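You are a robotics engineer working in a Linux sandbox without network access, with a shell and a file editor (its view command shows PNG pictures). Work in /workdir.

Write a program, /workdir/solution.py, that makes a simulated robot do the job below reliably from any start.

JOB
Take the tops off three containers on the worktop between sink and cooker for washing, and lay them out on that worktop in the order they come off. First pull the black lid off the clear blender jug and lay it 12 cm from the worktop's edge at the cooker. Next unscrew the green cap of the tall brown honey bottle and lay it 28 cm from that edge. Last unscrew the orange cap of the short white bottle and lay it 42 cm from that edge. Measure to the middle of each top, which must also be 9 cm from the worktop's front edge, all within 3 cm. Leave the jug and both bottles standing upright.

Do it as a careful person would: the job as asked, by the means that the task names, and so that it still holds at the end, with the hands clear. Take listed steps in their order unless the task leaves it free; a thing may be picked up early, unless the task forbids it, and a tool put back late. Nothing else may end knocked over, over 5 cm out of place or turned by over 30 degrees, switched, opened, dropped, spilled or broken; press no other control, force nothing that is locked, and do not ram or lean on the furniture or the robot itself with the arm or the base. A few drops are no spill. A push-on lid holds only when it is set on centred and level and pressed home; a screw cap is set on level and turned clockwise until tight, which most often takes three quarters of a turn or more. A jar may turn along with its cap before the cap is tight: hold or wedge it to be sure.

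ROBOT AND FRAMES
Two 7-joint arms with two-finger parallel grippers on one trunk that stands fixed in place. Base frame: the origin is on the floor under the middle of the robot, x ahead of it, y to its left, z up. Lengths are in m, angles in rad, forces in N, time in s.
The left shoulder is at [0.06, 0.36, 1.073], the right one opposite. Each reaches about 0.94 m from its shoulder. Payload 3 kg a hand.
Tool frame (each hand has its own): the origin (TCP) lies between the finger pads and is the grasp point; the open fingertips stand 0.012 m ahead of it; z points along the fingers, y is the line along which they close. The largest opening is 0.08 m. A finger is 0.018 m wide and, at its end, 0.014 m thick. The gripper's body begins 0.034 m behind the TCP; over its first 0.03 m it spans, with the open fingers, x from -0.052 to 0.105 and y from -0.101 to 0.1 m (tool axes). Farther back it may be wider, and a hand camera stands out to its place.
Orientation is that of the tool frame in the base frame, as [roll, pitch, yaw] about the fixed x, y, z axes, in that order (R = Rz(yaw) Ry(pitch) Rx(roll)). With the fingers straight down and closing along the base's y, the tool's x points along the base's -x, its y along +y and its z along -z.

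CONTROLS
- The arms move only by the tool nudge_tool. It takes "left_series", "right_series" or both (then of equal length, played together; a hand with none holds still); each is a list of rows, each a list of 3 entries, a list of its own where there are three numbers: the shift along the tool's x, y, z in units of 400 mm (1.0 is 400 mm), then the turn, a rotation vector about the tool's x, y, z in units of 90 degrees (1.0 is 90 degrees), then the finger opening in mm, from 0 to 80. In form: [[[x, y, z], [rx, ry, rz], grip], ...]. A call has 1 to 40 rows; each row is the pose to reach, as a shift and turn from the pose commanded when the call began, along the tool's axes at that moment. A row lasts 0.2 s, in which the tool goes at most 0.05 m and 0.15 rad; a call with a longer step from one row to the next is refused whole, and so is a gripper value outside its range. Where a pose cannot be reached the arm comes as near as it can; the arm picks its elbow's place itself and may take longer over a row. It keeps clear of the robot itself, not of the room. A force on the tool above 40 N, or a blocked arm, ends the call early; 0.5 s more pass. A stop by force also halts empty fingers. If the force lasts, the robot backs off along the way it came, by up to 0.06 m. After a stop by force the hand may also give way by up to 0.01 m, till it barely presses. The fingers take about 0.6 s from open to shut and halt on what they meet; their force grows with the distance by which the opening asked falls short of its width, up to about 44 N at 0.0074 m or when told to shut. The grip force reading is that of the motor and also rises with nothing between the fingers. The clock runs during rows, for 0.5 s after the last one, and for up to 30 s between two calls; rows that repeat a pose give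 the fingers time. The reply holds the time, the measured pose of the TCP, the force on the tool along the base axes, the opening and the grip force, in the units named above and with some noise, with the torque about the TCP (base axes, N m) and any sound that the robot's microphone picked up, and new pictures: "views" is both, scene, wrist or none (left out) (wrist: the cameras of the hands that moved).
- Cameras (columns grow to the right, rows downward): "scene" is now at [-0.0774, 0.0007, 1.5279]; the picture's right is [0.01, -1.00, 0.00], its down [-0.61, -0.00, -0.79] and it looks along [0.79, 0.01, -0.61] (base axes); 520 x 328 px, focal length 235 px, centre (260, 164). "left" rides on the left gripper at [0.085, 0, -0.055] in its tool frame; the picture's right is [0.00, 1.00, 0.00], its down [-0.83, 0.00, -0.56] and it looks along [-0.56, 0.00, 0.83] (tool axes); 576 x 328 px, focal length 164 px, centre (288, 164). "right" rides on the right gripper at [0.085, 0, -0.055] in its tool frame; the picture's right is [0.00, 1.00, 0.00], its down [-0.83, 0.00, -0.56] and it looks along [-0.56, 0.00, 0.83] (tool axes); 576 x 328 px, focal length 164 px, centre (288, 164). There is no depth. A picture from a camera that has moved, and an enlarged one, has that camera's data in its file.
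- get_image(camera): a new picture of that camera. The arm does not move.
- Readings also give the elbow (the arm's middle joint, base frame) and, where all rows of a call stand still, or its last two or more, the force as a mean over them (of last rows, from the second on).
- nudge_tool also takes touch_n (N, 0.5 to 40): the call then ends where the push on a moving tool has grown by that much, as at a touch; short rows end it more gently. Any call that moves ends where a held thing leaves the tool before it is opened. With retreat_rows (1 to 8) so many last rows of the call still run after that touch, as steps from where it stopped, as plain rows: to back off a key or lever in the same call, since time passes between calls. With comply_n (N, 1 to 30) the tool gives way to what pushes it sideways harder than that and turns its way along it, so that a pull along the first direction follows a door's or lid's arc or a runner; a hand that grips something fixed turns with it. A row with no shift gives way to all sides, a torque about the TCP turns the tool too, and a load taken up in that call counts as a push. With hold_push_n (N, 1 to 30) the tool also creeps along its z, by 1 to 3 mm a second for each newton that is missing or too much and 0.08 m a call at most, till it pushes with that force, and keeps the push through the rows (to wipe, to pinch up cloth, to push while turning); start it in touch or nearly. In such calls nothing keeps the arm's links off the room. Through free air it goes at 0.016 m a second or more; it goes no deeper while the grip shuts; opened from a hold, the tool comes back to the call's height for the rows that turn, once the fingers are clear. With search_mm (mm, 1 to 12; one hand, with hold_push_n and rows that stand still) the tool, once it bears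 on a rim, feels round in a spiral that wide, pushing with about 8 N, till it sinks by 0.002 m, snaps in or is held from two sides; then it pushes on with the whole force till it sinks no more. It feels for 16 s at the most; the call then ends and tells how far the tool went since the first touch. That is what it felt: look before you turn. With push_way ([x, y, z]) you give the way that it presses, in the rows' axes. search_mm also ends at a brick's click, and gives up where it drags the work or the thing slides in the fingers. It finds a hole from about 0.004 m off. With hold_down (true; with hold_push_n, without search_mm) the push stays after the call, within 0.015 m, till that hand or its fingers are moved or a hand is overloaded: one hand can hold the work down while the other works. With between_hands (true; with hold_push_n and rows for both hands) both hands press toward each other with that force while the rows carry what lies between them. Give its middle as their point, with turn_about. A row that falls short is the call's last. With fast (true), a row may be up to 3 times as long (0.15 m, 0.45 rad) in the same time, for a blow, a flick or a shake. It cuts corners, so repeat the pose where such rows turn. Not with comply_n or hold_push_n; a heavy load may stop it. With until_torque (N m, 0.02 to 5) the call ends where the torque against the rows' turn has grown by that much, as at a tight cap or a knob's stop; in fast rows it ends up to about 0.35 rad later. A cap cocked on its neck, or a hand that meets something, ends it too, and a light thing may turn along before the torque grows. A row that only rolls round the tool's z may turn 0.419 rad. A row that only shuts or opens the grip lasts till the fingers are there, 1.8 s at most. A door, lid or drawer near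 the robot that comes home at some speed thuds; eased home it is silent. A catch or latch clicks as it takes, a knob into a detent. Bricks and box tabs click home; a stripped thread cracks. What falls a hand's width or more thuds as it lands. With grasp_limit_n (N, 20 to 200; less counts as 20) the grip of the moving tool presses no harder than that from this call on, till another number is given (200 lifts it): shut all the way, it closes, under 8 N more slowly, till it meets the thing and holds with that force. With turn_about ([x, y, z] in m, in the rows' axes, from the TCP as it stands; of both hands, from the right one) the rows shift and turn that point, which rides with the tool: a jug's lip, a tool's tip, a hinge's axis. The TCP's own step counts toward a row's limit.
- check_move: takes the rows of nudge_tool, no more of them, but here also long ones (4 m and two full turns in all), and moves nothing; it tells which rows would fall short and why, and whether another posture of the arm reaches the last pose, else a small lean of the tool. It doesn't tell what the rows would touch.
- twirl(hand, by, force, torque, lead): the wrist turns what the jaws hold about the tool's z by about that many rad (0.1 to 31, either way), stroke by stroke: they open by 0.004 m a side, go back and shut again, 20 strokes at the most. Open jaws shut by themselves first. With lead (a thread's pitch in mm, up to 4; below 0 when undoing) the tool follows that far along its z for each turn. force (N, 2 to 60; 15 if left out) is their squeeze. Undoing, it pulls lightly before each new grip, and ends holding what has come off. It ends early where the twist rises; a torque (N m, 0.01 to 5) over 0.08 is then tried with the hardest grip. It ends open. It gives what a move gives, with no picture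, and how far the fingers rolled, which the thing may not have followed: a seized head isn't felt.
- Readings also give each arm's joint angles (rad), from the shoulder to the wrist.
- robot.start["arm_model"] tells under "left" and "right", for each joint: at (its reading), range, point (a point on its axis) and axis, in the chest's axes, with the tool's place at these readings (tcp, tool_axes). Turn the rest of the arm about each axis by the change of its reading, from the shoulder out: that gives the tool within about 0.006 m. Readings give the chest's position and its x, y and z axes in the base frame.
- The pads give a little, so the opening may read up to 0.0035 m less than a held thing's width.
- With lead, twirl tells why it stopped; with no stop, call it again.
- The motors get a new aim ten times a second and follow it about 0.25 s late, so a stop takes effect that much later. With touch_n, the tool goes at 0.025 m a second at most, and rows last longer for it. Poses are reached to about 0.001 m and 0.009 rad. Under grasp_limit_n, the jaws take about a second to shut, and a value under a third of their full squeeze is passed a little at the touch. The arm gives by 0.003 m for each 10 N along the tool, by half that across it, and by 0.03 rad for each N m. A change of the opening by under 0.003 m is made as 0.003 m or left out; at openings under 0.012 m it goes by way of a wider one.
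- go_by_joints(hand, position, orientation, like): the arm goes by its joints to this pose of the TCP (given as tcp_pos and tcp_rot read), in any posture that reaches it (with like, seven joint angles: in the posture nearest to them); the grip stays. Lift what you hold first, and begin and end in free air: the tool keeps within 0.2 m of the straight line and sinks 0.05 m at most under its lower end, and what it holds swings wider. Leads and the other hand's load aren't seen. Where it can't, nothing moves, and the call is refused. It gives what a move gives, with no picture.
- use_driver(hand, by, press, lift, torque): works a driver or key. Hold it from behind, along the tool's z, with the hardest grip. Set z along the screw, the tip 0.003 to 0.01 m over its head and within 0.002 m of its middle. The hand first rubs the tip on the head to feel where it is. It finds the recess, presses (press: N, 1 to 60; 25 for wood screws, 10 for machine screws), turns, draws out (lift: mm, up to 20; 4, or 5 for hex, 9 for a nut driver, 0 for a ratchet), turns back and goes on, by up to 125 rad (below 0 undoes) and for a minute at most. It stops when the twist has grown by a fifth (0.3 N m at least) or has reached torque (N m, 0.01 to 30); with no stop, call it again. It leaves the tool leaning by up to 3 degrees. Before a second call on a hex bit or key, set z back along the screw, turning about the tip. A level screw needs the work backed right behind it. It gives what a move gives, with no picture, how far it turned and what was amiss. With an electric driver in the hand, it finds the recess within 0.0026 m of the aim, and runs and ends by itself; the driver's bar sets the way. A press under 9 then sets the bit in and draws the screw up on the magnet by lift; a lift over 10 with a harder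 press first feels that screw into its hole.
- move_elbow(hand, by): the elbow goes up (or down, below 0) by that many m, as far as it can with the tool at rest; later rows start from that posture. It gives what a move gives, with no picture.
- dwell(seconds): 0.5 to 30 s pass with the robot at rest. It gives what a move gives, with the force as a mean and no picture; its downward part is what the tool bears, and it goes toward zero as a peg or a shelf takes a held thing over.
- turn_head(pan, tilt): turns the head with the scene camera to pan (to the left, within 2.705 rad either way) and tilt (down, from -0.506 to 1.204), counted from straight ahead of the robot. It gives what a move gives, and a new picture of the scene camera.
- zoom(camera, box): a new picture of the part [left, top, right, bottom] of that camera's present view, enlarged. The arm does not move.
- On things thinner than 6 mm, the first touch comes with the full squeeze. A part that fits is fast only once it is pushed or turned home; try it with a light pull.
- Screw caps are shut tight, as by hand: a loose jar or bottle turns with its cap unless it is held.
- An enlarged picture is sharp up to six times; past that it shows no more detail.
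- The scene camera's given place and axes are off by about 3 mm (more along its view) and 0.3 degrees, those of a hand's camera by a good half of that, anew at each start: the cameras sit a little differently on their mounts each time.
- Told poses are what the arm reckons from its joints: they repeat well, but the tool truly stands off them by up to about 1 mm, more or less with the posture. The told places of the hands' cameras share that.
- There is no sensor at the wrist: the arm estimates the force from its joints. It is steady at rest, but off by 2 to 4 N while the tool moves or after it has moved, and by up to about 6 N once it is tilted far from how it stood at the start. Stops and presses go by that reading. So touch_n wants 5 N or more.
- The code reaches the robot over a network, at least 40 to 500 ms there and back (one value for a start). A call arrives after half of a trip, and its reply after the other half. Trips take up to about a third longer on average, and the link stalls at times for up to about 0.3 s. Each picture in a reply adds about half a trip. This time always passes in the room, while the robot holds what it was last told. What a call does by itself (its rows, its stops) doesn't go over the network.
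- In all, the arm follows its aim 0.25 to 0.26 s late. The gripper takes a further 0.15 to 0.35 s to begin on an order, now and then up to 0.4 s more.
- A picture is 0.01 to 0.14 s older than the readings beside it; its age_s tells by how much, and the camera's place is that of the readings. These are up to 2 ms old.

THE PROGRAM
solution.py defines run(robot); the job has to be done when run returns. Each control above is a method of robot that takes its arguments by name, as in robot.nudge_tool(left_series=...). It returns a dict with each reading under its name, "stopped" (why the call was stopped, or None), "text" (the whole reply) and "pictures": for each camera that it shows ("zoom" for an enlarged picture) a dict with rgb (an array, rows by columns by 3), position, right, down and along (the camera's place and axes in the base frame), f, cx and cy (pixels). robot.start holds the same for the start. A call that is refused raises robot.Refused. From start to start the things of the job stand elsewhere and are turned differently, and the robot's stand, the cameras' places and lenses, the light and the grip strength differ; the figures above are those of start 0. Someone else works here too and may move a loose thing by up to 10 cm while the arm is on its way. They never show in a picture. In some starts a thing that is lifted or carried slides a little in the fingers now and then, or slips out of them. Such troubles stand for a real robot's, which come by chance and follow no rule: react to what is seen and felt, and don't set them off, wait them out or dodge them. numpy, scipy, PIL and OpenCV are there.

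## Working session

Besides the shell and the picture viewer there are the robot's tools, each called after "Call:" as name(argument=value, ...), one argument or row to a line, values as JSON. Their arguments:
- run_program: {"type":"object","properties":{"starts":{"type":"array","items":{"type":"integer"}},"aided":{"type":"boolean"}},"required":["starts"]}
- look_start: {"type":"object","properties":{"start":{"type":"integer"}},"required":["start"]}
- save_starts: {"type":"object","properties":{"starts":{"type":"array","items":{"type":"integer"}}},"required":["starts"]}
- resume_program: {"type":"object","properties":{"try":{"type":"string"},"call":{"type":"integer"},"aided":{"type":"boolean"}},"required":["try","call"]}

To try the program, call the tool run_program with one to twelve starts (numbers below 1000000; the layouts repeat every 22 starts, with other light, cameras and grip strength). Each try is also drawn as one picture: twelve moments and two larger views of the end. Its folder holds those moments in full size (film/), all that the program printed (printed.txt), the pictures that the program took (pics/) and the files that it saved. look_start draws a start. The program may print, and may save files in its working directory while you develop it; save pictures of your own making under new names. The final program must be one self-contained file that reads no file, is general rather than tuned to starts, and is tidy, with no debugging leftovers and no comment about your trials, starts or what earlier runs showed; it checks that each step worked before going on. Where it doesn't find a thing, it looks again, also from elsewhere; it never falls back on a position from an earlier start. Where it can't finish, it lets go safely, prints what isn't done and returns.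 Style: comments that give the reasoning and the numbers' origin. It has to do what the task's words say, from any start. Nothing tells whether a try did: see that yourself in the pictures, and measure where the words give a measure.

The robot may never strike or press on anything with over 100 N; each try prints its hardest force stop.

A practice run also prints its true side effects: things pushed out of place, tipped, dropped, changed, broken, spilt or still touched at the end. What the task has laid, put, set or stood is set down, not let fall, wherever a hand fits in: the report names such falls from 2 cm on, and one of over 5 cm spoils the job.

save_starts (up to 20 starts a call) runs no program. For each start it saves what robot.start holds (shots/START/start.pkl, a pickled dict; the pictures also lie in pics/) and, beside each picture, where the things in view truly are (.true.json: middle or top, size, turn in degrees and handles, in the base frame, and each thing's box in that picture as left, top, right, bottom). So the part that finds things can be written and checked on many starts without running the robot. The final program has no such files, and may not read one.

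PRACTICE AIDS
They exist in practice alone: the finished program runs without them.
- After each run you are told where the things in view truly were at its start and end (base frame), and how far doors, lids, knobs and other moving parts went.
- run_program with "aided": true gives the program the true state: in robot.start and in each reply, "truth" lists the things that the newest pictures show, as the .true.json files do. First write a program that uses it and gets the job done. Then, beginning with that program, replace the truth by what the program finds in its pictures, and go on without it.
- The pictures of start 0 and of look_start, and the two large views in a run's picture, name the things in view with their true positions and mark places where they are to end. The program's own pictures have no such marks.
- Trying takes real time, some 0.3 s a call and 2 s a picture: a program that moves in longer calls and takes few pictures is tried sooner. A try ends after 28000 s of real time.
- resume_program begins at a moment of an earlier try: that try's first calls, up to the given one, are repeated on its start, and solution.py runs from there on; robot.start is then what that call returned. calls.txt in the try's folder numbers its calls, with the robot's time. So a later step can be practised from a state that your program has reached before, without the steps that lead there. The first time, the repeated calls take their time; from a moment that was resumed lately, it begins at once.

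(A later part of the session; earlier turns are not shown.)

```bash
cd /workdir; cat src/c_arm.py src/c2_exec.py src/d_plan.py
```

```text
# ---------------------------------------------------------------------------------- the arms

# Balls (x, y, z, radius) in the tool frame that fill out the open hand and the wrist, after the
# gripper's given measures and its outline in the head's pictures.
HAND = np.array(
    [(0, y, 0.003, 0.009) for y in (-0.046, 0.046)]                             # fingertips
    + [(0, y, -0.02, 0.014) for y in (-0.052, 0.052)]                           # fingers
    + [(0, y, -0.055, 0.025) for y in np.linspace(-0.08, 0.08, 7)]              # body
    + [(0, y, -0.08, 0.03) for y in np.linspace(-0.075, 0.075, 5)]
    + [(0.087, 0, -0.057, 0.024), (0.055, 0, -0.085, 0.015)]                    # camera
    + [(-0.036, 0, -0.06, 0.016), (0, -0.07, -0.12, 0.028), (0, 0.07, -0.12, 0.028)]    # plugs
    + [(0, 0, z, 0.048) for z in (-0.125, -0.165, -0.207, -0.25)])              # wrist

# Joint angles near which postures are sought; the same for both arms, which mirror each other.
# To work from above the hand is spun by the last joint; to hold a bottle level the forearm is
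# rolled over instead, so that the wrist does not hang under the hand and meet the worktop.
FROM_ABOVE = np.array([0.3, 0.1, 0.0, 1.7, 0.0, 0.8, -2.9])
FROM_THE_SIDE = np.array([0.6, 0.2, -0.2, 2.2, -2.0, 1.3, -0.4])
SWIVEL = (-1.8, 1.5), (0.0, 0.8)


def swivelled(posture, toward, lean):
    """The posture with its upper arm leant to one side (see SWIVEL), which swings the elbow."""
    return posture + np.c_[toward, lean, -toward, np.zeros((len(lean), 4))]


def pose(spot, height, yaw, pitch):
    """Poses (..., 5) from spots, heights over the worktop and angles, which are broadcast."""
    spot = np.asarray(spot)
    parts = np.broadcast_arrays(spot[..., 0], spot[..., 1], WORKTOP_Z + height, yaw, pitch)
    return np.stack(parts, -1)


def shifted(poses, back=0.0, up=0.0):
    """The poses drawn back on the level, against their yaw, and raised."""
    yaw = poses[..., 3]
    parts = np.broadcast_arrays(-back * np.cos(yaw), -back * np.sin(yaw), up, 0, 0)
    return poses + np.stack(parts, -1)


def tool_axes(poses):
    """Rotation matrices (..., 3, 3) of the tool in these poses."""
    yaw, pitch = poses[..., 3], poses[..., 4]
    z = np.stack([np.cos(yaw) * np.cos(pitch), np.sin(yaw) * np.cos(pitch), -np.sin(pitch)], -1)
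    y = np.stack([np.sin(yaw), -np.cos(yaw), 0 * yaw], -1)
    return np.stack([np.cross(y, z), y, z], -1)


class ArmModel:
    """An arm's geometry, for many postures (N, 7) at once."""

    def __init__(self, start, side):
        model, chest = start["arm_model"][side], np.array(start["chest axes"])
        self.q0, self.limits = np.array(model["at"]), np.array(model["range"])
        self.limits[0] = -2.0, 1.9      # beyond, it repeats the same postures with less room
        self.limits[3, 0] = 0.5         # here the elbow is stretched to its longest reach
        self.points = np.array(model["point"]) @ chest + start["chest position"]
        self.axes = np.array(model["axis"]) @ chest
        self.axes /= np.linalg.norm(self.axes, axis=1, keepdims=True)
        self.tool = np.eye(4)
        self.tool[:3, :3] = Rotation.from_matrix((model["tool_axes"] @ chest).T).as_matrix()
        self.tool[:3, 3] = model["tcp"] @ chest + start["chest position"]
        self.twists = np.zeros((7, 4, 4))
        self.twists[:, :3, :3] = np.cross(np.eye(3), self.axes[:, None])
        self.twists[:, :3, 3] = np.cross(self.points, self.axes)

        # Balls (link, centre, radius) for the rest of the arm.  The forearm bulges inward.
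        self.inward = 1 if side == "right" else -1
        shoulder, elbow, wrist = self.points[[1, 3, 4]]
        back, bulge = -self.inward * self.axes[4], 0.07 * self.inward * self.axes[5]
        balls = [(6, self.tool[:3] @ (*ball[:3], 1), ball[3]) for ball in HAND]
        balls += [(4, wrist + s * back + bulge, 0.055) for s in (0, 0.08, 0.16)]
        balls += [(4, wrist + s * back, 0.058) for s in (0, 0.17, 0.25, 0.33)]
        balls += [(2, elbow, 0.085), (2, (shoulder + elbow) / 2, 0.08)]
        self.links, centres, self.radii = map(np.array, zip(*balls))
        self.centres = np.c_[centres, np.ones(len(balls))][..., None]

    def motions(self, q):
        """How each link has moved (N, 7, 4, 4) from where the arm model has it."""
        angle = (q - self.q0)[..., None, None]
        moved = (np.eye(4) + np.sin(angle) * self.twists
                 + (1 - np.cos(angle)) * (self.twists @ self.twists))
        for i in range(1, 7):
            moved[:, i] = moved[:, i - 1] @ moved[:, i]
        return moved

    def balls(self, q):
        return (self.motions(q)[:, self.links, :3] @ self.centres)[..., 0]

    def reach(self, q, poses, rounds):
        """Postures for the poses, got from q by the least joint motion, as the robot gets them;
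        and by how much they miss.  The robot weighs 1 rad as 0.3 m."""
        wanted = tool_axes(poses)
        for left_to_do in range(rounds, -1, -1):
            moved = self.motions(q)
            tool = moved[:, 6] @ self.tool
            turn = np.cross(tool[:, :3, :3], wanted, axis=1).sum(2) / 2
            error = np.c_[poses[:, :3] - tool[:, :3, 3], 0.3 * turn]
            if not left_to_do:
                return q, np.linalg.norm(error, axis=1)
            axes = (moved[..., :3, :3] @ self.axes[..., None])[..., 0]
            points = (moved[..., :3, :3] @ self.points[..., None])[..., 0] + moved[..., :3, 3]
            effect = np.dstack([np.cross(axes, tool[:, None, :3, 3] - points), 0.3 * axes])
            damped = effect.transpose(0, 2, 1) @ effect + 1e-4 * np.eye(6)
            step = (effect @ np.linalg.solve(damped, error[..., None]))[..., 0]
            step /= np.maximum(np.abs(step).max(1, keepdims=True) / 0.4, 1)
            q = np.clip(q + step, *self.limits.T)

    def follow(self, q, way):
        """Postures and misses (steps, N, ...) along straight legs through the poses."""
        steps = [self.reach(q, way[0], 20)]
        for start, end in zip(way, way[1:]):
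            count = 1 + int((np.abs(end - start) / (0.04, 0.04, 0.04, 0.25, 0.25)).max())
            for part in np.arange(1, count + 1) / count:
                steps.append(self.reach(steps[-1][0], start + part * (end - start), 3))
        return map(np.array, zip(*steps))


class Arm:
    """Moves one of the robot's arms and reads it."""

    def __init__(self, robot, side, readings):
        self.robot, self.side, self.readings = robot, side, readings
        self.model = ArmModel(robot.start, side)
        self.shoulder = self.model.points[0, :2]
        self.aim = np.zeros(5)      # the commanded pose, from which rows count
        self.opening = 80
        self.aside = False          # out of the other arm's way
        self.finger_errors = []
        self.view(robot.start)

    @property
    def q(self):
        return np.array(self.readings[f"{self.side}_joint angles"])

    def call(self, control, **arguments):
        reply = getattr(self.robot, control)(**arguments)
        self.readings.update(reply)
        return reply

    def view(self, reply=None):
        """What the hand's camera sees.  The first views of the open fingers calibrate it."""
        picture = (reply or self.call("get_image", camera=self.side))["pictures"][self.side]
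        if len(self.finger_errors) < 5 and self.width() > 0.079:
            error = View(picture, self.side).finger_error()
            self.finger_errors += [] if error is None else [error]
        return View(picture, self.side, np.median(self.finger_errors or [np.zeros(3)], 0))

    def width(self):
        return self.readings[f"{self.side}_gripper_width"]

    def holds(self, width):
        """Whether the fingers are shut on something that wide; the pads give by up to 0.0035."""
        # A firm grip reads about 44 N.  If it is slack, shutting it tells what is still in it.
        if self.opening == 0 and self.readings[f"{self.side}_grasp_force"] < 15:
            self.grip(0)
        return self.opening == 0 and abs(self.width() - width) < 0.004

    def grip(self, opening):
        self.opening = opening
        self.call("nudge_tool", **{f"{self.side}_series": [[[0, 0, 0], [0, 0, 0], opening]] * 2})

    def release(self):
        """Open the hand without shifting what it held: take the strain out of the arm by aiming
        at where it is, and let the pads come free before the fingers open wide."""
        if self.opening == 0 and self.width() > 0.01:
            self.move(np.r_[self.readings[f"{self.side}_tcp_pos"], self.aim[3:]])
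            self.grip(min(1000 * self.width() + 6, 80))
        if self.width() < 0.078:
            self.grip(80)

    def put_down(self, lowest):
        """Lower the load till it stands, at most to that height of the TCP, and let go."""
        floor, touched = pose(self.aim[:2], lowest, *self.aim[3:]), np.inf
        # A touch may be just the force reading's wander, so it has to come twice at one height.
        while not self.feel(floor, 0.012) and touched - self.aim[2] > 0.003:
            touched = self.aim[2]
        self.release()

    def resume_from_readings(self):
        """After a stop the commanded pose is where the tool got to."""
        axes = Rotation.from_euler("xyz", self.readings[f"{self.side}_tcp_rot"]).as_matrix()
        turn = np.arctan2(axes[0, 1], -axes[1, 1]) - self.aim[3]
        self.aim = np.r_[self.readings[f"{self.side}_tcp_pos"],
                         self.aim[3] + (turn + np.pi) % (2 * np.pi) - np.pi,
                         np.arctan2(-axes[2, 2], axes[2, 0])]

    def move(self, *way, speed=0.2, **options):
        """Go straight through the poses; tell whether the hand got to the last without a stop."""
        self.aside = False
        poses = [self.aim]
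        for end in way:     # a row lasts 0.2 s and may turn 0.15 rad
            change = end - poses[-1]
            shift, turn = np.linalg.norm(change[:3]), np.linalg.norm(change[3:])
            count = 1 + int(max(shift / (0.2 * speed), turn / 0.14))
            poses += list(np.linspace(poses[-1], end, 1 + count)[1:])
        for first in range(1, len(poses), 20):      # so that a call turns by less than half a turn
            part, axes = np.array(poses[first:first + 20]), tool_axes(self.aim)
            shifts = (part[:, :3] - self.aim[:3]) @ axes / 0.4
            turns = Rotation.from_matrix(axes.T @ tool_axes(part)).as_rotvec() / (90 * DEG)
            rows = [[s, t, self.opening] for s, t in zip(shifts.tolist(), turns.tolist())]
            reply = self.call("nudge_tool", **{f"{self.side}_series": rows}, **options)
            self.aim = part[-1]
            if reply["stopped"] or distance(reply[f"{self.side}_tcp_pos"], self.aim[:3]) > 0.01:
                self.resume_from_readings()
                return False
        return True

    def feel(self, end, speed=0.025):
        """Move gently; tell whether nothing was met.  8 N is twice the force reading's wander."""
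        return self.move(end, speed=speed, touch_n=8)

    def swing(self, end, posture=None):
        """Go by the joints to a pose in free air."""
        if posture is None:
            posture = self.model.reach(FROM_ABOVE[None], end[None], 30)[0][0]
        with warnings.catch_warnings():     # a level hand's roll and yaw are one angle
            warnings.simplefilter("ignore")
            angles = Rotation.from_matrix(tool_axes(end)).as_euler("xyz")
        reply = self.call("go_by_joints", hand=self.side, position=end[:3].tolist(),
                          orientation=angles.tolist(), like=posture.tolist())
        self.aim, self.aside = end, False
        if reply["stopped"]:
            self.resume_from_readings()
            raise Stuck(f"the {self.side} arm is blocked")

    def park(self):
        """Wait high up at the side, where the head's camera can see past the arm."""
        if not self.aside:
            self.swing(pose((0.42, -0.48 * self.model.inward), 0.43, 0.0, 40 * DEG))
            self.aside = True


# ---------------------------------------------------------------------------------- planning

HIGH = 0.35         # height for travel: 0.09 over the jug, as go_by_joints may sink by 0.05
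HOVER = 0.045       # height over a grip for the last look; all of the hand is then above the thing
# The fingers reach 0.02 down a bottle.  Should it slip out when lifted a little more than that,
# it lands upright and clear of them, instead of being dragged over by its top.
GLIDE = 0.025
STROKE = 0.87       # turn per grip; the hands pass each other within 25 degrees either way
LEAST_GAP = 0.004   # a path with less room than this is not taken
AMPLE_GAP = 0.012   # and with more than this, no better one is sought


@dataclass
class Plan:
    way: np.ndarray         # poses, joined by straight legs
    posture: np.ndarray     # joint angles in the first of them
    gap: float              # the least room on the way


def outside(*overhangs):
    """Distance to a box or a cylinder from the overhangs along its axes; below 0 within it."""
    apart = np.sqrt(sum(np.maximum(overhang, 0) ** 2 for overhang in overhangs))
    return apart + np.minimum(reduce(np.maximum, overhangs), 0)


def gaps_to(cylinders, x, y, z, wide=0.0):
    """From points, or from level discs of that radius about them, to the nearest cylinder."""
    return np.min([outside(np.sqrt((x - u) ** 2 + (y - v) ** 2) - radius - wide,
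                           z - WORKTOP_Z - height) for u, v, radius, height in cylinders], 0)


def load_gaps(cylinders, load, way):
    """Room (N, ...) round a thing that hangs in the fingers on this way."""
    way = np.array(np.broadcast_arrays(*way))
    x, y, z = np.moveaxis(np.linspace(way[:-1], way[1:], 20)[..., :3], -1, 0)
    return gaps_to(cylinders, x, y, z - load.grip_z, load.solid[0][0]).min(0).T


def evolve(rate, low, high):
    """A choice within the bounds that `rate` gives a low cost, by differential evolution: choices
    are moved toward good ones and by the difference of two others.  Returns cost and choice."""
    choices = RANDOM.uniform(low, high, (500, len(low)))
    cost = rate(*choices.T)[0]
    for done in range(25):
        order = np.argsort(cost)[:60]
        choices, cost = choices[order], cost[order]
        if done >= 4 and cost[0] < 1.5:     # ample room
            break
        good, a, b = (choices[RANDOM.integers(n, size=60)] for n in (15, 60, 60))
        moved = choices + 0.5 * (good - choices) + 0.6 * (a - b)
        moved = np.where(RANDOM.random(moved.shape) < 0.7, np.clip(moved, low, high), choices)
        moved_cost = rate(*moved.T)[0]
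        choices[moved_cost < cost] = moved[moved_cost < cost]
        cost = np.minimum(cost, moved_cost)
    return cost.min(), choices[cost.argmin()].tolist()


def search(rate, *ranges):
    """What `rate` tells of the best choice within the ranges."""
    low, high = np.array(ranges, float).T
    found = [evolve(rate, low, high)]
    # A cramped result, unless it is hopeless, may be just the wrong one of several gaps.
    while len(found) < 4 and 3 < min(found)[0] < 100:
        found.append(evolve(rate, low, high))
    return rate(*np.array(min(found)[1])[:, None])[1:]


class Planner:
    """Finds paths that keep clear of the kitchen, the things and the other arm."""

    def __init__(self, corner, things):
        self.corner, self.things = corner, things
        far = 9.0
        # Boxes (low and high corner) round the rest of the kitchen, measured from the worktop's
        # front corner at the cooker.
        self.boxes = np.array([
            [(-0.06, -far, -far), (far, -0.02, 0.0)],       # cooker's knobs and handle
            [(0.44, -far, -far), (far, far, 0.18)],         # soap, cup and knife block
            [(0.56, -far, -far), (far, far, far)],          # wall
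            [(0.22, -far, 0.61), (far, far, far)],          # wall cupboards and hood
            [(0.27, 0.80, -far), (far, far, 0.36)],         # tap
            [(0.0, 1.05, -far), (far, far, 0.40)],          # dish rack
        ]) + (*corner, WORKTOP_Z)
        self.boxes = np.r_[self.boxes, [[(-far, -0.12, -far), (0.0, 0.12, 1.65)]]]      # head

    def goal(self, container):
        return self.corner + (FROM_FRONT, container.from_cooker)

    def free_spot(self, *avoided):
        """A spot within easy reach that is far from all things and from these spots."""
        spots = self.corner + RANDOM.uniform((0.06, 0.2), (0.25, 0.64), (50, 2))
        others = self.cylinders() + [(*spot, 0.05, 0.0) for spot in avoided]
        return spots[gaps_to(others, *spots.T, WORKTOP_Z).argmax()]

    def cylinders(self, but=None):
        """(x, y, radius, height) of all that stands on the worktop, but for one thing."""
        return [(*thing.spot.tolist(), *part) for thing in self.things
                if thing is not but and thing.spot is not None for part in thing.form.solid]

    def gaps(self, model, q, cylinders, other):
        """Room (N, ...) round each ball of an arm, and to its joints' limits (0.1 m a rad)."""
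        centres = model.balls(q)
        x, y, z = np.moveaxis(centres, -1, 0).astype(np.float32, order="C")
        gap = gaps_to(cylinders, x, y, z)
        for low, high in self.boxes.tolist():
            overhangs = [np.maximum(a - v, v - b) for a, v, b in zip(low, (x, y, z), high)]
            gap = np.minimum(gap, outside(*overhangs))
        if other is not None:
            balls = np.c_[other.model.balls(other.q[None])[0], other.model.radii]
            for u, v, w, radius in balls[balls[:, 3] > 0.02].tolist():
                gap = np.minimum(gap, np.sqrt((x - u) ** 2 + (y - v) ** 2 + (z - w) ** 2) - radius)
        # The worktop's height is known well, so a third of the room will do there.  The first
        # two balls are the fingertips, which are meant to come close to it.
        level = 3 * (outside(self.corner[0] - x, z - WORKTOP_Z) - model.radii)[:, 2:]
        joints = 0.1 * np.minimum(q - model.limits[:, 0], model.limits[:, 1] - q)
        return np.c_[gap - model.radii, level, joints]

    def rate(self, arm, q, way, cylinders, other=None, extra=(), swing=True):
        """Cost (N) of each of N ways, begun in a posture near q, and the first one's plan.

        With swing, the move by joints from the present posture to that one counts too; `extra`
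        holds further gaps (N, ...).
        """
        way = np.array(np.broadcast_arrays(*way))
        postures, miss = arm.model.follow(np.broadcast_to(q, (way.shape[1], 7)), way)
        first = postures[0]
        if swing:
            postures = np.r_[np.linspace(arm.q + 0 * first, first, 5)[1:-1], postures]
        gaps = self.gaps(arm.model, postures.reshape(-1, 7), cylinders, other)
        # A miss of 0.002 counts as no room at all.
        gaps = np.column_stack([gaps.reshape(*postures.shape[:2], -1).min(0),
                                0.04 - 20 * miss.max(0), *extra])
        # Room beyond some 0.04 is hardly worth a longer way, more joint motion or an elbow
        # swung out, which would cramp the next move.
        cost = np.logaddexp.reduce((0.02 - gaps) / 0.008, axis=1, initial=0)
        cost += 0.3 * distance(way[1:, :, :3], way[:-1, :, :3]).sum(0)
        cost += 0.02 * (np.abs(postures[0] - arm.q) + np.abs(np.diff(postures, 1, 0)).sum(0)).sum(1)
        cost += 0.2 * postures[-1, :, 2] ** 2
        return cost, Plan(way[:, 0], first[0], gaps[0].min())

    def via(self):
        """The ranges for a point to pass on the way: over the worktop, in case the load falls."""
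        return [(low + 0.06, low + size - 0.04) for low, size in zip(self.corner, WORKTOP_SIZE)]

    def carry(self, arm, other, thing, load, goal):
        """Way to pick up the thing, or the load that lies on it, and to set it down at the goal:
        high, hover, grip, lifted, via, over the goal, down, hover, high."""
        lift, cylinders = GLIDE, self.cylinders(but=thing)
        if load is not thing.form:      # the lid reaches 0.009 into the jug, which stays behind
            lift = 0.04
            cylinders.append((*thing.spot, *JUG.opened.solid[0]))
        bearing = np.arctan2(*(thing.spot - arm.shoulder)[::-1])
        # A cap on its edge is gripped from straight above, across its diameter, and set down
        # tilted by 40 degrees or more; from 24 on, by its proportions, it tips over flat.
        pitches = load.pitch if thing.on_edge is None else (45 * DEG, 50 * DEG)

        def rate(yaw, pitch, back, leave, x, y, *elbow):
            grip = pose(thing.spot, thing.form.grip_z, yaw, pitch)
            if thing.on_edge is not None:
                along_axis = thing.on_edge + np.pi * np.round((yaw - thing.on_edge) / np.pi)
                grip = pose(thing.spot, thing.form.grip_z, along_axis, 90 * DEG)
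            down = pose(goal, load.grip_z, yaw, pitch)
            via = pose(np.c_[x, y], thing.form.grip_z + lift, yaw, pitch)
            carried = [shifted(grip, up=lift), via, shifted(down, up=GLIDE), down]
            way = [shifted(grip, back, HIGH - thing.form.grip_z), shifted(grip, 0.02, HOVER), grip,
                   *carried, shifted(down, 0.02, HOVER), shifted(down, leave, HIGH - load.grip_z)]
            room = load_gaps(cylinders, load, carried)
            return self.rate(arm, swivelled(FROM_ABOVE, *elbow), way, cylinders, other, [room])

        return search(rate, (bearing - 1.2, bearing + 1.2), pitches, (0.03, 0.18), (0.03, 0.18),
                      *self.via(), *SWIVEL)[0]

    def opening(self, turner, holder, bottle, container, in_place):
        """Where to open a bottle, the turning hand's way (high, hover, both ends of a stroke) and
        the holding hand's (rest, abreast, near, hold)."""
        cylinders = self.cylinders(but=bottle)

        def rate(x, y, yaw, *elbows):
            spot = np.c_[x, y]
            # The pads meet the bottle 0.006 ahead of the TCP, which keeps the hands apart.
            hold = shifted(pose(spot, container.hold_z, yaw, 0.0), 0.006)
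            abreast = shifted(hold, x - self.corner[0] + 0.05, 0.04)
            rest = pose((0.53, -0.38), 0.38, 0 * yaw, 0.0)
            holding = self.rate(holder, swivelled(FROM_THE_SIDE, *elbows[:2]),
                                [rest, abreast, shifted(hold, 0.07), hold], cylinders, swing=False)
            grip = pose(spot, container.turn_z, yaw - STROKE / 2, 90 * DEG)
            way = [shifted(grip, 0.06, HIGH - container.turn_z), shifted(grip, up=HOVER), grip,
                   grip + (0, 0, 0, STROKE, 0)]
            # The bottle needs room to stand, and must leave the hand room to lay the cap.
            room = gaps_to(cylinders, x, y, WORKTOP_Z, container.closed.solid[0][0])
            clear = distance(spot, self.goal(container)) - 0.7 * container.turn_z
            turning = self.rate(turner, swivelled(FROM_ABOVE, *elbows[2:]), way, cylinders,
                                extra=[room, clear, x - self.corner[0] - 0.035])
            return holding[0] + turning[0], spot[0], turning[1], holding[1]

        # Both hands reach the worktop's front strip, from the lid's place to the sink.
        ranges = zip(bottle.spot, bottle.spot) if in_place else (
            self.corner[0] + np.array([0.05, 0.2]), self.corner[1] + np.array([0.3, 0.64]))
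        return search(rate, *ranges, (-0.3, 0.5), *SWIVEL, *SWIVEL)

    def lay(self, arm, other, top, goal):
        """Way to lay down the cap in the fingers: here, via, over the goal, down, hover, high.

        Tilting it a little lengthens the reach, and it still drops flat.
        """
        homeward = arm.shoulder - goal

        def rate(yaw, tilt, leave, x, y):
            down = pose(goal, top.grip_z, yaw, 90 * DEG - tilt)
            via = np.c_[x, y, arm.aim[2] + 0 * x, (arm.aim[3:] + down[:, 3:]) / 2]
            high = pose(goal + leave[:, None] * homeward, HIGH, yaw, down[:, 4])
            way = [arm.aim, via, shifted(down, up=GLIDE), down, shifted(down, up=HOVER), high]
            cost, plan = self.rate(arm, arm.q, way, self.cylinders(), other, swing=False,
                                   extra=[load_gaps(self.cylinders(), top, way[:4])])
            # A cap that slips out up there bounces some 0.1, so it is kept from the front edge.
            return cost + 3 * abs(tilt) + 10 * np.maximum(self.corner[0] + 0.13 - x, 0), plan

        return search(rate, (-1.3, 4.2), (-10 * DEG, 10 * DEG), (0, 0.2), *self.via())[0]

    def retreat(self, arm, other):
        """Way up from wherever the open hand is: here, hover, high."""
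        def rate(x, y):
            rise = max(WORKTOP_Z + HIGH - arm.aim[2], 0)
            aside = np.c_[x, y, np.zeros((len(x), 3))]
            way = [arm.aim, shifted(arm.aim + aside / 5, up=min(HOVER, rise)),
                   shifted(arm.aim + aside, up=rise)]
            return self.rate(arm, arm.q, way, self.cylinders(), other, swing=False)

        return search(rate, (-0.2, 0.1), (-0.2, 0.2))[0]
```

```bash
cd /workdir; cat src/e_job.py; cat dev/build.sh; cat dev/hook.py; cat dev/inject.py
```

```text
# ----------------------------------------------------------------------------------- the job

class Job:
    def __init__(self, robot):
        readings = dict(robot.start)
        self.robot = robot
        self.left, self.right = Arm(robot, "left", readings), Arm(robot, "right", readings)
        self.containers = {kind: Thing(kind.closed) for kind in (JUG, HONEY, WHITE)}
        self.things = list(self.containers.values())    # all that stands on the worktop
        self.tops = {}              # those that have come off
        self.homes = {}             # where the bottles belong that the robot has moved
        self.turned = Counter()     # how far each cap has been unscrewed
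        self.planner = None         # till the worktop is found
        self.checked = False        # all has been looked over since a thing was last handled

    def other(self, arm):
        return self.right if arm is self.left else self.left

    # Looking.

    def head_view(self):
        """The head's enlarged view of the space that the arms reach at the worktop's height.
        The tilt varies, so that a second look is not the same as the first."""
        self.left.park()
        self.right.park()
        reply = self.left.call("turn_head", pan=0.0, tilt=RANDOM.uniform(0.5, 0.65))
        space = np.array([(0.7, -0.45, 0.9), (0.7, 0.45, 0.9), (0.48, 0, 0.88), (0.95, 0, 1.17)])
        return View(reply["pictures"]["scene"], "scene").enlarged(self.robot, space)

    def find_corner(self):
        """Find the worktop's front corner at the cooker: roughly with the head, starting from
        the jug, which stands near it; then closely with the hand."""
        far, in_reach = self.head_view(), ((0.85, 0.0), (0.3, 0.5))
        (x, y), fit = far.find(JUG.closed, *in_reach)
        if fit < JUG.closed.least_fit:
            self.right.swing(pose((0.45, RANDOM.uniform(-0.3, -0.1)), 0.43, 0.2, 35 * DEG))
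            far = self.right.view()
            (x, y), fit = far.find(JUG.closed, *in_reach)
        if fit < JUG.closed.least_fit:
            raise Stuck("the jug does not show")
        front = far.granite_edge(0, (x - 0.45, x - 0.05), (y, y + 0.4), (x - 0.12, y + 0.15))
        strip = front + 0.02, front + 0.18      # free of the things, which stand farther back
        side = far.granite_edge(1, (y - 0.4, y + 0.05), strip, (front + 0.08, y + 0.1))
        self.right.swing(pose((front - 0.08, side + 0.1), HIGH, 0.2, 40 * DEG))
        close, granite = self.right.view(), (front + 0.08, side + 0.15)
        x = close.granite_edge(0, (front - 0.04, front + 0.04), (side + 0.03, side + 0.35), granite)
        y = close.granite_edge(1, (side - 0.04, side + 0.04), strip, granite)
        self.planner = Planner(np.array([x, y]), self.things)
        self.notice(far)
        self.notice(close)
        self.look_round(self.things)

    def notice(self, view, things=None):
        """Update the things' places from a view; return those that it shows."""
        size, seen = np.array(WORKTOP_SIZE), []
        for thing in things or self.things:
            # A thing is sought where it was; then, with more proof as it may just be hidden
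            # there, a little beyond the 0.1 that someone may move it, or if lost, everywhere.
            areas = [(self.planner.corner + size / 2, size / 2 + 0.02, 1.2)]
            if thing.doubt < np.inf:
                areas = [(thing.spot, 0.13, 1.4)]
            if thing.spot is not None:
                areas.insert(0, (thing.spot, 0.025, 1.0))
            for centre, half, proof in areas:
                spot, fit, on_edge = view.find_any_way(thing.form, centre, half, thing.on_edge)
                doubt = view.doubt(raised(spot, thing.form.outline[-1][1]))
                if fit >= proof * thing.form.least_fit and doubt < view.worst_doubt:
                    # What is half hidden is placed far less surely.
                    thing.seen_at(spot, on_edge, doubt / min(fit, 1) ** 2)
                    seen.append(thing)
                    break
        return seen

    def notice_fallen_back(self, view):
        """A top that slipped from the fingers may lie on its container again, perhaps askew.
        Seen from above it could as well lie behind it, so this takes a very good fit."""
        for kind, top in list(self.tops.items()):
            container = self.containers[kind]
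            if not top.set_down and top.form is kind.top:
                spot, fit = view.find(kind.closed, container.spot, kind.closed.solid[0][0])
                if fit > 0.7 and kind is JUG:       # one hand can lift it off again
                    top.form, top.spot = kind.closed, spot
                elif fit > 0.7:                     # it may have caught in the thread
                    container.form = kind.closed
                    self.things.remove(self.tops.pop(kind))

    def look(self, arm, *targets):
        """Look at all things with a hand, and closely at some; return those that are seen."""
        view = arm.view()
        self.notice_fallen_back(view)
        seen = self.notice(view)
        for target in targets:
            radius, height = target.form.outline[-1]
            # A cap is only some 20 pixels wide in the whole picture; the lid needs no enlarging.
            if target in self.things and target.spot is not None and radius < 0.03:
                about = raised(grid(target.spot, 0.045, 0.09), height)
                if view.shows(about.mean(0)):
                    seen += self.notice(view.enlarged(self.robot, about), [target])
        return seen

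    def look_round(self, wanted):
        """Look from one place after another till these things are seen; return those that aren't.

        The places vary a little, so that the next round sees past whatever was in the way.
        """
        places = [(self.left, -0.06, 0.52), (self.right, -0.06, 0.12),
                  (self.left, 0.08, 0.42), (self.right, 0.08, 0.26)]
        if len(wanted) == 1 and wanted[0].spot is not None:
            places.sort(key=lambda place: distance(self.planner.corner + place[1:], wanted[0].spot))
        for arm, *spot in places:
            if wanted:
                self.other(arm).park()
                spot = self.planner.corner + spot + RANDOM.uniform(-0.04, 0.04, 2)
                arm.swing(pose(spot, HIGH, 0.0, 42 * DEG))
                seen = self.look(arm, *wanted)
                wanted = [thing for thing in wanted if thing in self.things and thing not in seen]
        return wanted

    def search_for(self, thing):
        """The head's view covers the whole worktop, but what it finds a hand has to confirm."""
        self.notice(self.head_view())
        if self.look_round([thing]):
            thing.doubt = np.inf

    def check_all(self):
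        """See each top on the worktop, and each container's rim or foot where it is if upright."""
        for thing in self.look_round(self.things):
            thing.doubt = np.inf
        self.checked = True

    def spots(self):
        return np.array([thing.spot for thing in self.things])

    def unchanged(self, arm, target, planned):
        """Look; tell whether the target is seen, and all stands within 0.01 of where planned."""
        form, on_edge = target.form, target.on_edge
        if target not in self.look(arm, target) or target.form is not form:
            target.doubt = np.inf
            return False
        return (target.on_edge == on_edge and len(planned) == len(self.things)
                and distance(self.spots(), planned).max() < 0.01)

    def no_room(self, purpose):
        """End a try, after a fresh look: whatever seems in the way may stand elsewhere by now."""
        self.look_round(self.things)
        raise NoRoom(f"there is no room to {purpose}")

    # Carrying.

    def let_go(self, arm):
        """Put down what the hand holds, where it is, and raise the hand clear of everything."""
        if arm.opening == 0 and arm.width() > 0.01:
            arm.put_down(HONEY.top.grip_z)
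        arm.release()
        if self.planner and arm.aim[2] < WORKTOP_Z + HIGH - 0.01:
            arm.move(*self.planner.retreat(arm, self.other(arm)).way[1:], speed=0.12)

    def take_off(self, kind):
        """Book a container as open; return its top."""
        container = self.containers[kind]
        container.form = kind.opened
        self.tops[kind] = Thing(kind.top, container.spot, set_down=False)
        self.things.append(self.tops[kind])
        return self.tops[kind]

    def deliver(self, arm, load, way, way_up):
        """Take the load along the way, set it down at its end and see that it stands there."""
        self.checked = load.set_down = False
        width = load.form.grip_width
        arrived = all(arm.holds(width) and arm.move(end, speed=speed) for end, speed in way)
        load.spot, load.on_edge, load.doubt = arm.aim[:2], None, np.inf
        if not (arrived and arm.holds(width)):
            raise Stuck("it was stopped on the way" if arm.holds(width) else
                        f"the {load.form.name} slipped from the fingers")
        arm.put_down(load.form.grip_z - 0.006)      # the arm gives by 0.003 before it feels a touch
        load.set_down = True
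        arm.move(way_up[0], speed=0.08)
        self.look(arm, load)
        arm.move(*way_up[1:])

    def plan_carry(self, thing, load, goal):
        """An arm and its plan: the nearer arm, unless that is cramped and the other less so."""
        plans = {}
        for arm in sorted((self.left, self.right),
                          key=lambda arm: distance([thing.spot, goal], arm.shoulder).max()):
            self.other(arm).park()
            plans[arm] = self.planner.carry(arm, self.other(arm), thing, load, goal)
            if plans[arm].gap > AMPLE_GAP:
                break
        arm = max(plans, key=lambda arm: plans[arm].gap)
        if plans[arm].gap < LEAST_GAP:
            self.no_room(f"carry the {load.name}")
        self.other(arm).park()
        return arm, plans[arm]

    def carry(self, thing, goal):
        """Carry a thing, or the lid off the jug, to the goal, unless a look outdates the plan."""
        form = JUG.top if thing.form is JUG.closed else thing.form
        arm, plan = self.plan_carry(thing, form, goal)
        high, hover, grip, lifted, via, over, _, *way_up = plan.way
        planned = self.spots()

        def aimed(planned_pose):
            return np.r_[planned_pose[:2] + thing.spot - grip[:2], planned_pose[2:]]

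        arm.swing(high, plan.posture)
        if not self.unchanged(arm, thing, planned):
            return
        if arm.move(aimed(hover), speed=0.15) and self.unchanged(arm, thing, planned):
            # A lid that lies askew on the jug's rim is met 0.009 early.
            if arm.feel(aimed(grip)) or (arm.aim[2] < grip[2] + 0.012
                                         and arm.move(shifted(arm.aim, up=0.002))):
                arm.grip(0)
        if not arm.holds(form.grip_width):
            self.let_go(arm)
            self.unchanged(arm, thing, planned)
            return
        # At 0.12 m/s, a third of what would topple it, a bottle that slips out stays upright.
        way = [(aimed(lifted), 0.04), (via, 0.12), (over, 0.12)]
        if thing is self.containers[JUG]:
            thing = self.take_off(JUG)
        elif thing in self.containers.values():
            self.homes.setdefault(thing, thing.spot)
        thing.form = form
        self.deliver(arm, thing, way, way_up)

    def lay_right(self, kind):
        """Pick up a top that has fallen or lies amiss, or else move the nearest bottle away."""
        top = self.tops[kind]
        try:
            self.carry(top, self.planner.goal(kind))
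        except NoRoom:
            bottle = min(self.containers[HONEY], self.containers[WHITE],
                         key=lambda bottle: distance(bottle.spot, top.spot))
            self.carry(bottle, self.planner.free_spot(top.spot, self.planner.goal(kind)))

    def put_back(self, bottle):
        """Return a bottle to where it stood.  The hand keeps its angles, so it isn't turned."""
        if distance(bottle.spot, self.homes[bottle]) > 0.02:        # well within the 0.05 allowed
            self.carry(bottle, self.homes[bottle])
        else:
            del self.homes[bottle]

    # Opening.

    def open(self, kind):
        """Take a top off and lay it down, or first get its bottle to where both hands can work."""
        container, turner, holder = self.containers[kind], self.left, self.right
        if kind is JUG:
            return self.carry(container, self.planner.goal(JUG))
        holder.park()
        _, turning, holding = self.planner.opening(turner, holder, container, kind, True)
        gap = min(turning.gap, holding.gap)
        if gap < AMPLE_GAP:
            spot, *plans = self.planner.opening(turner, holder, container, kind, False)
            if min(plan.gap for plan in plans) > max(gap, 0) + LEAST_GAP:
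                return self.carry(container, spot)
        if gap < LEAST_GAP:
            self.no_room(f"open the {kind.closed.name}")
        if self.unscrew(kind, turning, holding):
            plan = self.planner.lay(turner, holder, kind.top, self.planner.goal(kind))
            top = self.take_off(kind)
            if plan.gap < 0:
                raise Stuck(f"there is no room to lay the {kind.top.name} down")
            self.deliver(turner, top, [(end, 0.15) for end in plan.way[1:3]], plan.way[4:])

    def unscrew(self, kind, turning, holding):
        """Hold the bottle and turn its cap off; tell whether it came off."""
        bottle, turner, holder = self.containers[kind], self.left, self.right
        high, hover, start, end = turning.way
        rest, abreast, near, hold = holding.way
        planned = self.spots()

        def aimed(planned_pose):
            return np.r_[planned_pose[:2] + bottle.spot - start[:2], planned_pose[2:]]

        turner.swing(high, turning.posture)
        if not self.unchanged(turner, bottle, planned):
            return False
        holder.swing(rest, holding.posture)
        came_off = False
        if (turner.move(aimed(hover), speed=0.15) and self.unchanged(turner, bottle, planned)
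                and holder.move(abreast, aimed(near), speed=0.15)
                and self.unchanged(turner, bottle, planned) and holder.feel(aimed(hold))):
            holder.grip(0)
            # The grip has centred the bottle between its fingers, so look once more.
            bottle.doubt *= 2
            if holder.holds(kind.hold_width) and self.unchanged(turner, bottle, planned):
                turner.grip(CAP_CLEAR)
                came_off = turner.feel(aimed(start)) and self.turn_cap(kind, end[3] - start[3])
        if came_off:        # lift the cap and the fingers clear of the neck before letting that go
            turner.move(shifted(turner.aim, up=0.03), speed=0.05)
        else:
            self.let_go(turner)
        holder.release()
        if distance(holder.aim[:3], rest[:3]) > 0.01:
            holder.move(shifted(holder.aim, 0.07), speed=0.08)
            holder.move(abreast, rest)
        holder.aside = True
        return came_off

    def turn_cap(self, kind, stroke):
        """Turn the cap anticlockwise, grip by grip, till it lifts freely; tell whether it did."""
        turner, start = self.left, self.left.aim

        def lifts_off():
            """Pull lightly, by four times the thread's length; but not before three quarters
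            of a turn, the least that a cap takes."""
            here = turner.aim
            if self.turned[kind] < 1.5 * np.pi:
                return False
            if turner.feel(shifted(here, up=0.012), 0.012):
                return True
            turner.move(here)
            return False

        for count in range(1, 25):      # three times as many strokes as the thread should take
            turner.grip(0)
            if not (turner.holds(kind.top.grip_width) and self.right.holds(kind.hold_width)):
                break
            if count == 1 and lifts_off():      # it has fallen back on after coming off
                return turner.holds(kind.top.grip_width)
            # The cap rises 0.003 a turn; the hand follows for one turn, which is about its thread.
            end = start + (0, 0, 0.003 * min(count * stroke / (2 * np.pi), 1), stroke, 0)
            if not turner.move(end):
                break
            self.turned[kind] += stroke
            if lifts_off():
                return turner.holds(kind.top.grip_width)
            turner.grip(CAP_CLEAR)
            turner.move(end - (0, 0, 0, stroke, 0))
        return False

    # The order of work.

    def to_do(self):
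        """The steps that are left, by what was last seen: (words, method, arguments)."""
        if self.planner is None:
            yield "find the worktop's edges", self.find_corner
        for thing in self.things:
            if thing.doubt == np.inf:
                yield f"find the {thing.form.name}", self.search_for, thing
        for kind, top in self.tops.items():
            # Half of the 0.03 that the job allows is left for the cameras' errors.
            if (not top.set_down or top.on_edge is not None
                    or distance(top.spot, self.planner.goal(kind)) > 0.015):
                yield f"lay the {kind.top.name} right", self.lay_right, kind
        for kind, container in self.containers.items():
            if kind not in self.tops:
                yield f"take off the {kind.top.name} and lay it down", self.open, kind
            if container in self.homes:
                yield f"put the {kind.closed.name} back", self.put_back, container
        if not self.checked:
            yield "look all over", self.check_all

    def work(self):
        """Do the first step that is left, again and again, till none is or one keeps failing."""
        tries = Counter()
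        while steps := list(self.to_do()):
            words, step, *arguments = steps[0]
            tries[words] += 1
            if tries[words] > TRIES:
                break
            try:
                step(*arguments)
            except (Stuck, self.robot.Refused) as reason:
                print(f"A try to {words} failed: {reason}.")
                self.let_go(self.left)
                self.let_go(self.right)
        self.left.park()
        self.right.park()


def run(robot):
    job = Job(robot)
    try:
        job.work()
    except (Stuck, robot.Refused) as reason:
        print(f"Stopped: {reason}.")
    left_over = [words for words, *_ in job.to_do()]
    print(f"Not done: {'; '.join(left_over)}." if left_over else "The three tops are laid out.")
#!/bin/bash
# build.sh [dev|save]
cd /workdir; cat src/a_head.py src/b_vision.py src/c_arm.py src/c2_exec.py src/d_plan.py src/e_job.py > solution.py
if [ "$1" = dev ]; then echo "SAVE=False" >> solution.py; cat dev/hook.py >> solution.py; fi
if [ "$1" = save ]; then echo "SAVE=True" >> solution.py; cat dev/hook.py >> solution.py; fi
python -m py_compile solution.py && wc -l solution.py

# ---- dev hook
import builtins, pickle, time as _time
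_log = open('log.txt', 'a')
def log(*a): builtins.print(*a, file=_log); _log.flush()
TRUE = {}
NAMES = {'jug':'blender lid','lid':'blender lid','open jug':'blender jug','honey bottle':'honey bottle cap','open honey bottle':'honey bottle','green cap':'honey bottle cap','white bottle':'sweetener bottle cap','open white bottle':'sweetener bottle','orange cap':'sweetener bottle cap'}
def _f(v, n): return ' '.join(f'%.{n}f' % x for x in v)
def _truth(r):
    for t in r.get('truth') or []:
        if 'centre' in t and 'yaw' in t and 'fork' not in t['name'] and 'spoon' not in t['name']:
            o = TRUE.get(t['name'])
            if o is None or np.abs(np.subtract(o['centre'], t['centre'])).max() > 0.004 or abs(o['tilt'] - t['tilt']) > 3: log('      TRUE', t['name'], t['centre'], t['yaw'], t['tilt'])
        TRUE[t['name']] = t
def _true_xy(form):
    t = TRUE.get(NAMES[form.name])
    if t is None or 'yaw' not in t: return None
    c = np.array(t['centre'][:2])
    if form.name == 'open jug': c = c - 0.027 * np.array([np.cos(t['yaw'] * DEG), np.sin(t['yaw'] * DEG)])
    return c
_call = Arm.call; _n = [0]
def call(self, control, **a):
    t = _time.time()
    try: r = _call(self, control, **a)
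    except Exception as e: log('REFUSED', control, e); raise
    _truth(r); h = self.side; L = self.readings
    if control not in ('get_image', 'turn_head'):
        rows = a.get(h + '_series', [])
        log(f"{L['clock']:6.1f} {h[0]} {control[:5]}{len(rows):2d}{'T' if 'touch_n' in a else ' '} p={_f(L[h+'_tcp_pos'],4)} F={_f(L[h+'_ft_force'],0)} oF={_f(L[('left' if h=='right' else 'right')+'_ft_force'],0)} w={L[h+'_gripper_width']} g={L[h+'_grasp_force']} q={_f(L[h+'_joint angles'],2)}", (r['stopped'] or '')[:150], *[l for l in r['text'].split('\n') if 'sound' in l.lower() or 'heard' in l.lower()])
        if control == 'go_by_joints' and np.abs(self.q - a['like']).max() > 0.05: log('      POSTURE wanted', _f(a['like'], 2))
    return r
Arm.call = call
_vinit = View.__init__; SAVED = []
def vinit(self, picture, camera, mount_error=(0, 0, 0), white=None):
    _vinit(self, picture, camera, mount_error, white); self.picture = picture; self.zoomed = white is not None
View.__init__ = vinit
_notice = Job.notice
def notice(self, view, things=None):
    before = {t: (t.form, t.spot, t.doubt) for t in self.things}
    seen = _notice(self, view, things); out = []
    for t in self.things:
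        b = before[t]
        if things and t not in things: continue
        c = _true_xy(t.form); sc = view.find(t.form, t.spot, 0.01)[1] if t.spot is not None else 0
        e = '?' if t.spot is None else _f(t.spot, 3) if c is None else _f((t.spot - c) * 1000, 0)
        out.append(f"{t.form.name}{'*' if t.spot is not b[1] else '' if t in seen else '-'}[{e}|{sc:.2f}|{t.doubt*1000:.0f}]")
    log('      see', view.camera[0] + ('Z' if view.zoomed else ''), *out)
    if TRUE and SAVE: SAVED.append(dict(picture=view.picture, camera=view.camera, mount=view.mount_error, white=view.white, zoomed=view.zoomed, corner=self.planner.corner, things=[(t.form.name, _true_xy(t.form), TRUE.get(NAMES[t.form.name])) for t in self.things]))
    return seen
Job.notice = notice
def _wrap(cls, name, show):
    f = getattr(cls, name)
    def g(self, *a, **k):
        t = _time.time(); r = f(self, *a, **k); log('   PLAN', name, show(r), f'{_time.time()-t:.0f}s'); return r
    setattr(cls, name, g)
_p = lambda p: f"gap={p.gap*1000:.0f} at={_f(p.way[2][:3],3)} yaw={p.way[2][3]/DEG:.0f} pitch={p.way[2][4]/DEG:.0f}"
for _k in ('carry', 'lay', 'retreat'): _wrap(Planner, _k, _p)
_wrap(Planner, 'opening', lambda r: _p(r[1]) + ' | ' + _p(r[2]))
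def _trace(name):
    f = getattr(Job, name)
    def g(self, *a, **k):
        log('==', name, *[x.form.name if isinstance(x, Thing) else x.closed.name if isinstance(x, Container) else x.side if isinstance(x, Arm) else '' for x in a]); return f(self, *a, **k)
    setattr(Job, name, g)
for _k in ('carry', 'unscrew', 'search_for', 'let_go', 'check_all'): _trace(_k)
_pinit = Planner.__init__
def pinit(self, corner, things):
    _pinit(self, corner, things); t = TRUE.get('sink worktop')
    log('   corner', _f(corner, 4), '' if t is None else _f((corner - t['top'][:2] + (0.21, 0.36)) * 1000, 0))
Planner.__init__ = pinit
_run = run
def run(robot):
    _truth(robot.start)
    try: _run(robot)
    finally:
        if SAVED: pickle.dump(SAVED, open('views.pkl', 'wb'))
def print(*a): builtins.print(*a); log('== PRINT', *a)
# ---- dev fault injection, by start number
import os
SC = int(os.getcwd().split('start')[-1]) % 10
_done = set(); _rg = np.random.default_rng(SC); _skip = [0]
def once(k):
    if k in _done: return False
    _done.add(k); log('== INJECT', k); return True
def off(job, t):
    while True:
        a = _rg.uniform(0, 7); p = t.spot + _rg.uniform(0.06, 0.1) * np.array([np.cos(a), np.sin(a)]); d = p - job.planner.corner
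        if 0.07 < d[0] < 0.36 and 0.1 < d[1] < 0.66 and all(distance(p, o.spot) > 0.14 for o in job.things if o is not t): return p
_open = Job.open
def open_(self, kind):
    t = self.containers[kind]
    if SC in (0, 1) and once('belief ' + t.form.name): t.spot = off(self, t); t.doubt = 0.004; _skip[0] = SC
    return _open(self, kind)
Job.open = open_
_unch = Job.unchanged
def unch(self, *a):
    if _skip[0]: _skip[0] -= 1; return True
    return _unch(self, *a)
Job.unchanged = unch
_deliver = Job.deliver
def deliver(self, arm, load, way, way_up):
    n = load.form.name; top = n in ('lid', 'green cap', 'orange cap'); k = None
    if SC == 2 and top: k = 1 if n == 'lid' else 0
    if SC == 3 and top: k = len(way) - 1
    if SC == 4 and not top: k = 2
    if SC == 5 and top: k = 1 if n == 'lid' else 0
    if k is not None and once('drop ' + n):
        for end, speed in way[:k]: arm.move(end, speed=speed)
        if SC == 5:
            d = way[-1][0][:2] - arm.aim[:2]; d = d / np.linalg.norm(d) * (0.06 if n == 'lid' else 0.018)
            arm.move(arm.aim + (*d, 0, 0, 0))
        arm.grip(1000 * arm.width() + 3); arm.grip(0)
    if SC == 6 and top and once('mislay ' + n):
        d = np.array([0.0, 0.0, 0, 0, 0]); d[:2] = {'lid': (0.0, 0.05), 'green cap': (0.05, 0.0), 'orange cap': (-0.04, -0.03)}[n]
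        goal = way[-1][0][:2]; look = self.look; self.look = lambda *a: []
        _deliver(self, arm, load, way[:-1] + [(way[-1][0] + d, 0.12)], [way_up[0] + d, *way_up[1:]]); del self.look
        load.spot, load.doubt = goal, 0.004; return
    return _deliver(self, arm, load, way, way_up)
Job.deliver = deliver
```

```bash
cd /workdir; ls runs/028_start438; sed -n 85,125p runs/028_start438/calls.txt | cut -c1-200; grep -n "" runs/028_start438/log.txt | cut -c1-220 | sed -n 1,30p
```

```text
calls.txt
film
film.png
log.txt
pics
printed.txt
solution.py
85 167.0 s nudge_tool
86 169.1 s nudge_tool
87 171.0 s nudge_tool
88 173.1 s nudge_tool
89 175.1 s nudge_tool
90 176.6 s nudge_tool
91 177.5 s nudge_tool
92 179.0 s nudge_tool
93 180.6 s nudge_tool
94 182.3 s nudge_tool
95 186.4 s nudge_tool
96 189.9 s nudge_tool
97 192.5 s nudge_tool
98 194.0 s nudge_tool
99 195.4 s nudge_tool
100 196.3 s nudge_tool
101 197.8 s nudge_tool
102 199.7 s nudge_tool
103 203.8 s nudge_tool
104 209.5 s go_by_joints
105 210.8 s turn_head
106 211.2 s zoom
107 214.8 s go_by_joints
108 215.1 s get_image
109 215.6 s zoom
110 219.0 s go_by_joints
111 219.2 s get_image
112 219.7 s zoom
113 222.6 s nudge_tool
114 222.8 s get_image
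115 223.5 s zoom
116 227.3 s nudge_tool
117 227.5 s get_image
118 228.0 s zoom
119 231.2 s go_by_joints
120 231.5 s get_image
121 231.9 s zoom
122 235.1 s nudge_tool
123 235.3 s get_image
124 235.9 s zoom
125 239.7 s nudge_tool
1:      TRUE blender lid [0.85, -0.083, 1.14] -105.0 0
2:      TRUE honey bottle [0.894, 0.347, 1.006] -6.0 0
3:      TRUE honey bottle cap [0.894, 0.347, 1.108] -6.0 0
4:      TRUE sweetener bottle [0.838, 0.216, 0.958] -7.0 0
5:      TRUE sweetener bottle cap [0.838, 0.216, 1.011] -7.0 0
6:      TRUE blender jug [0.85, -0.11, 1.015] -90.0 0
7:   6.1 l go_by 0  p=0.4199 0.4806 1.3300 F=1 -1 2 oF=-0 -0 -0 w=0.08 g=0.0 q=-0.22 -0.98 -0.13 2.54 0.22 0.76 -3.57 
8:      POSTURE wanted 0.07 -1.04 -0.32 2.54 -0.16 0.75 -3.30
9:  12.4 r go_by 0  p=0.4204 -0.4802 1.3298 F=0 -1 0 oF=-0 1 0 w=0.08 g=0.1 q=-0.22 -0.98 -0.13 2.54 0.22 0.75 -3.57 
10:      POSTURE wanted 0.07 -1.04 -0.32 2.54 -0.16 0.75 -3.30
11:  16.1 r go_by 0  p=0.4960 -0.2377 1.2500 F=1 -1 -1 oF=-1 0 0 w=0.08 g=0.1 q=0.30 -0.74 -0.03 2.64 -0.20 0.38 -2.92 
12:   corner 0.5717 -0.3369 2 3
13:      see sZ jug*[12 -2|0.71|67] honey bottle*[12 4|0.94|43] white bottle*[13 3|0.97|30]
14:      see r jug-[12 -2|0.38|67] honey bottle-[12 4|0.00|43] white bottle*[7 10|0.94|12]
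15:  19.3 r go_by 0  p=0.4198 -0.4801 1.3300 F=0 -1 -1 oF=-2 0 1 w=0.08 g=0.1 q=-0.22 -0.98 -0.14 2.54 0.22 0.76 -3.58 
16:      POSTURE wanted 0.07 -1.04 -0.32 2.54 -0.16 0.75 -3.30
17:  21.9 l go_by 0  p=0.4933 0.1461 1.2503 F=1 1 1 oF=0 -0 -1 w=0.08 g=0.0 q=0.32 -0.61 0.18 2.47 -0.51 0.58 -2.31 
18:      see l jug*[3 -3|0.41|57] honey bottle*[2 3|0.51|37] white bottle*[6 1|1.00|6]
19:      see lZ white bottle*[4 0|0.96|7]
20:== carry jug 
21:  25.4 l go_by 0  p=0.4201 0.4803 1.3299 F=0 -0 0 oF=0 -0 -1 w=0.08 g=0.1 q=-0.22 -0.98 -0.13 2.54 0.23 0.76 -3.58 
22:      POSTURE wanted 0.07 -1.04 -0.32 2.54 -0.16 0.75 -3.30
23:   PLAN carry gap=17 at=0.853 -0.086 1.159 yaw=4 pitch=57 4s
24:      TRUE travel cup lid [1.06, 0.002, 1.014] -90.0 0
25:      TRUE wooden block [1.036, -0.138, 0.987] -75.0 0
26:      TRUE travel cup [1.06, 0.002, 0.954] -90.0 0
27:  32.4 r go_by 0  p=0.7748 -0.0907 1.2498 F=0 -1 -0 oF=1 -0 -0 w=0.08 g=0.0 q=0.40 0.37 -0.01 1.31 -0.22 0.92 -2.72 
28:      see r jug*[1 -0|0.93|4] honey bottle-[2 3|0.06|37] white bottle*[0 2|0.89|7]
29:  34.4 r nudge 3  p=0.8305 -0.0841 1.2036 F=-0 -1 0 oF=1 -0 1 w=0.08 g=0.1 q=0.38 0.59 -0.00 1.08 -0.21 0.92 -2.75 
30:      see r jug*[-0 -1|0.82|4] honey bottle-[2 3|0.00|37] white bottle*[1 1|0.87|8]
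```

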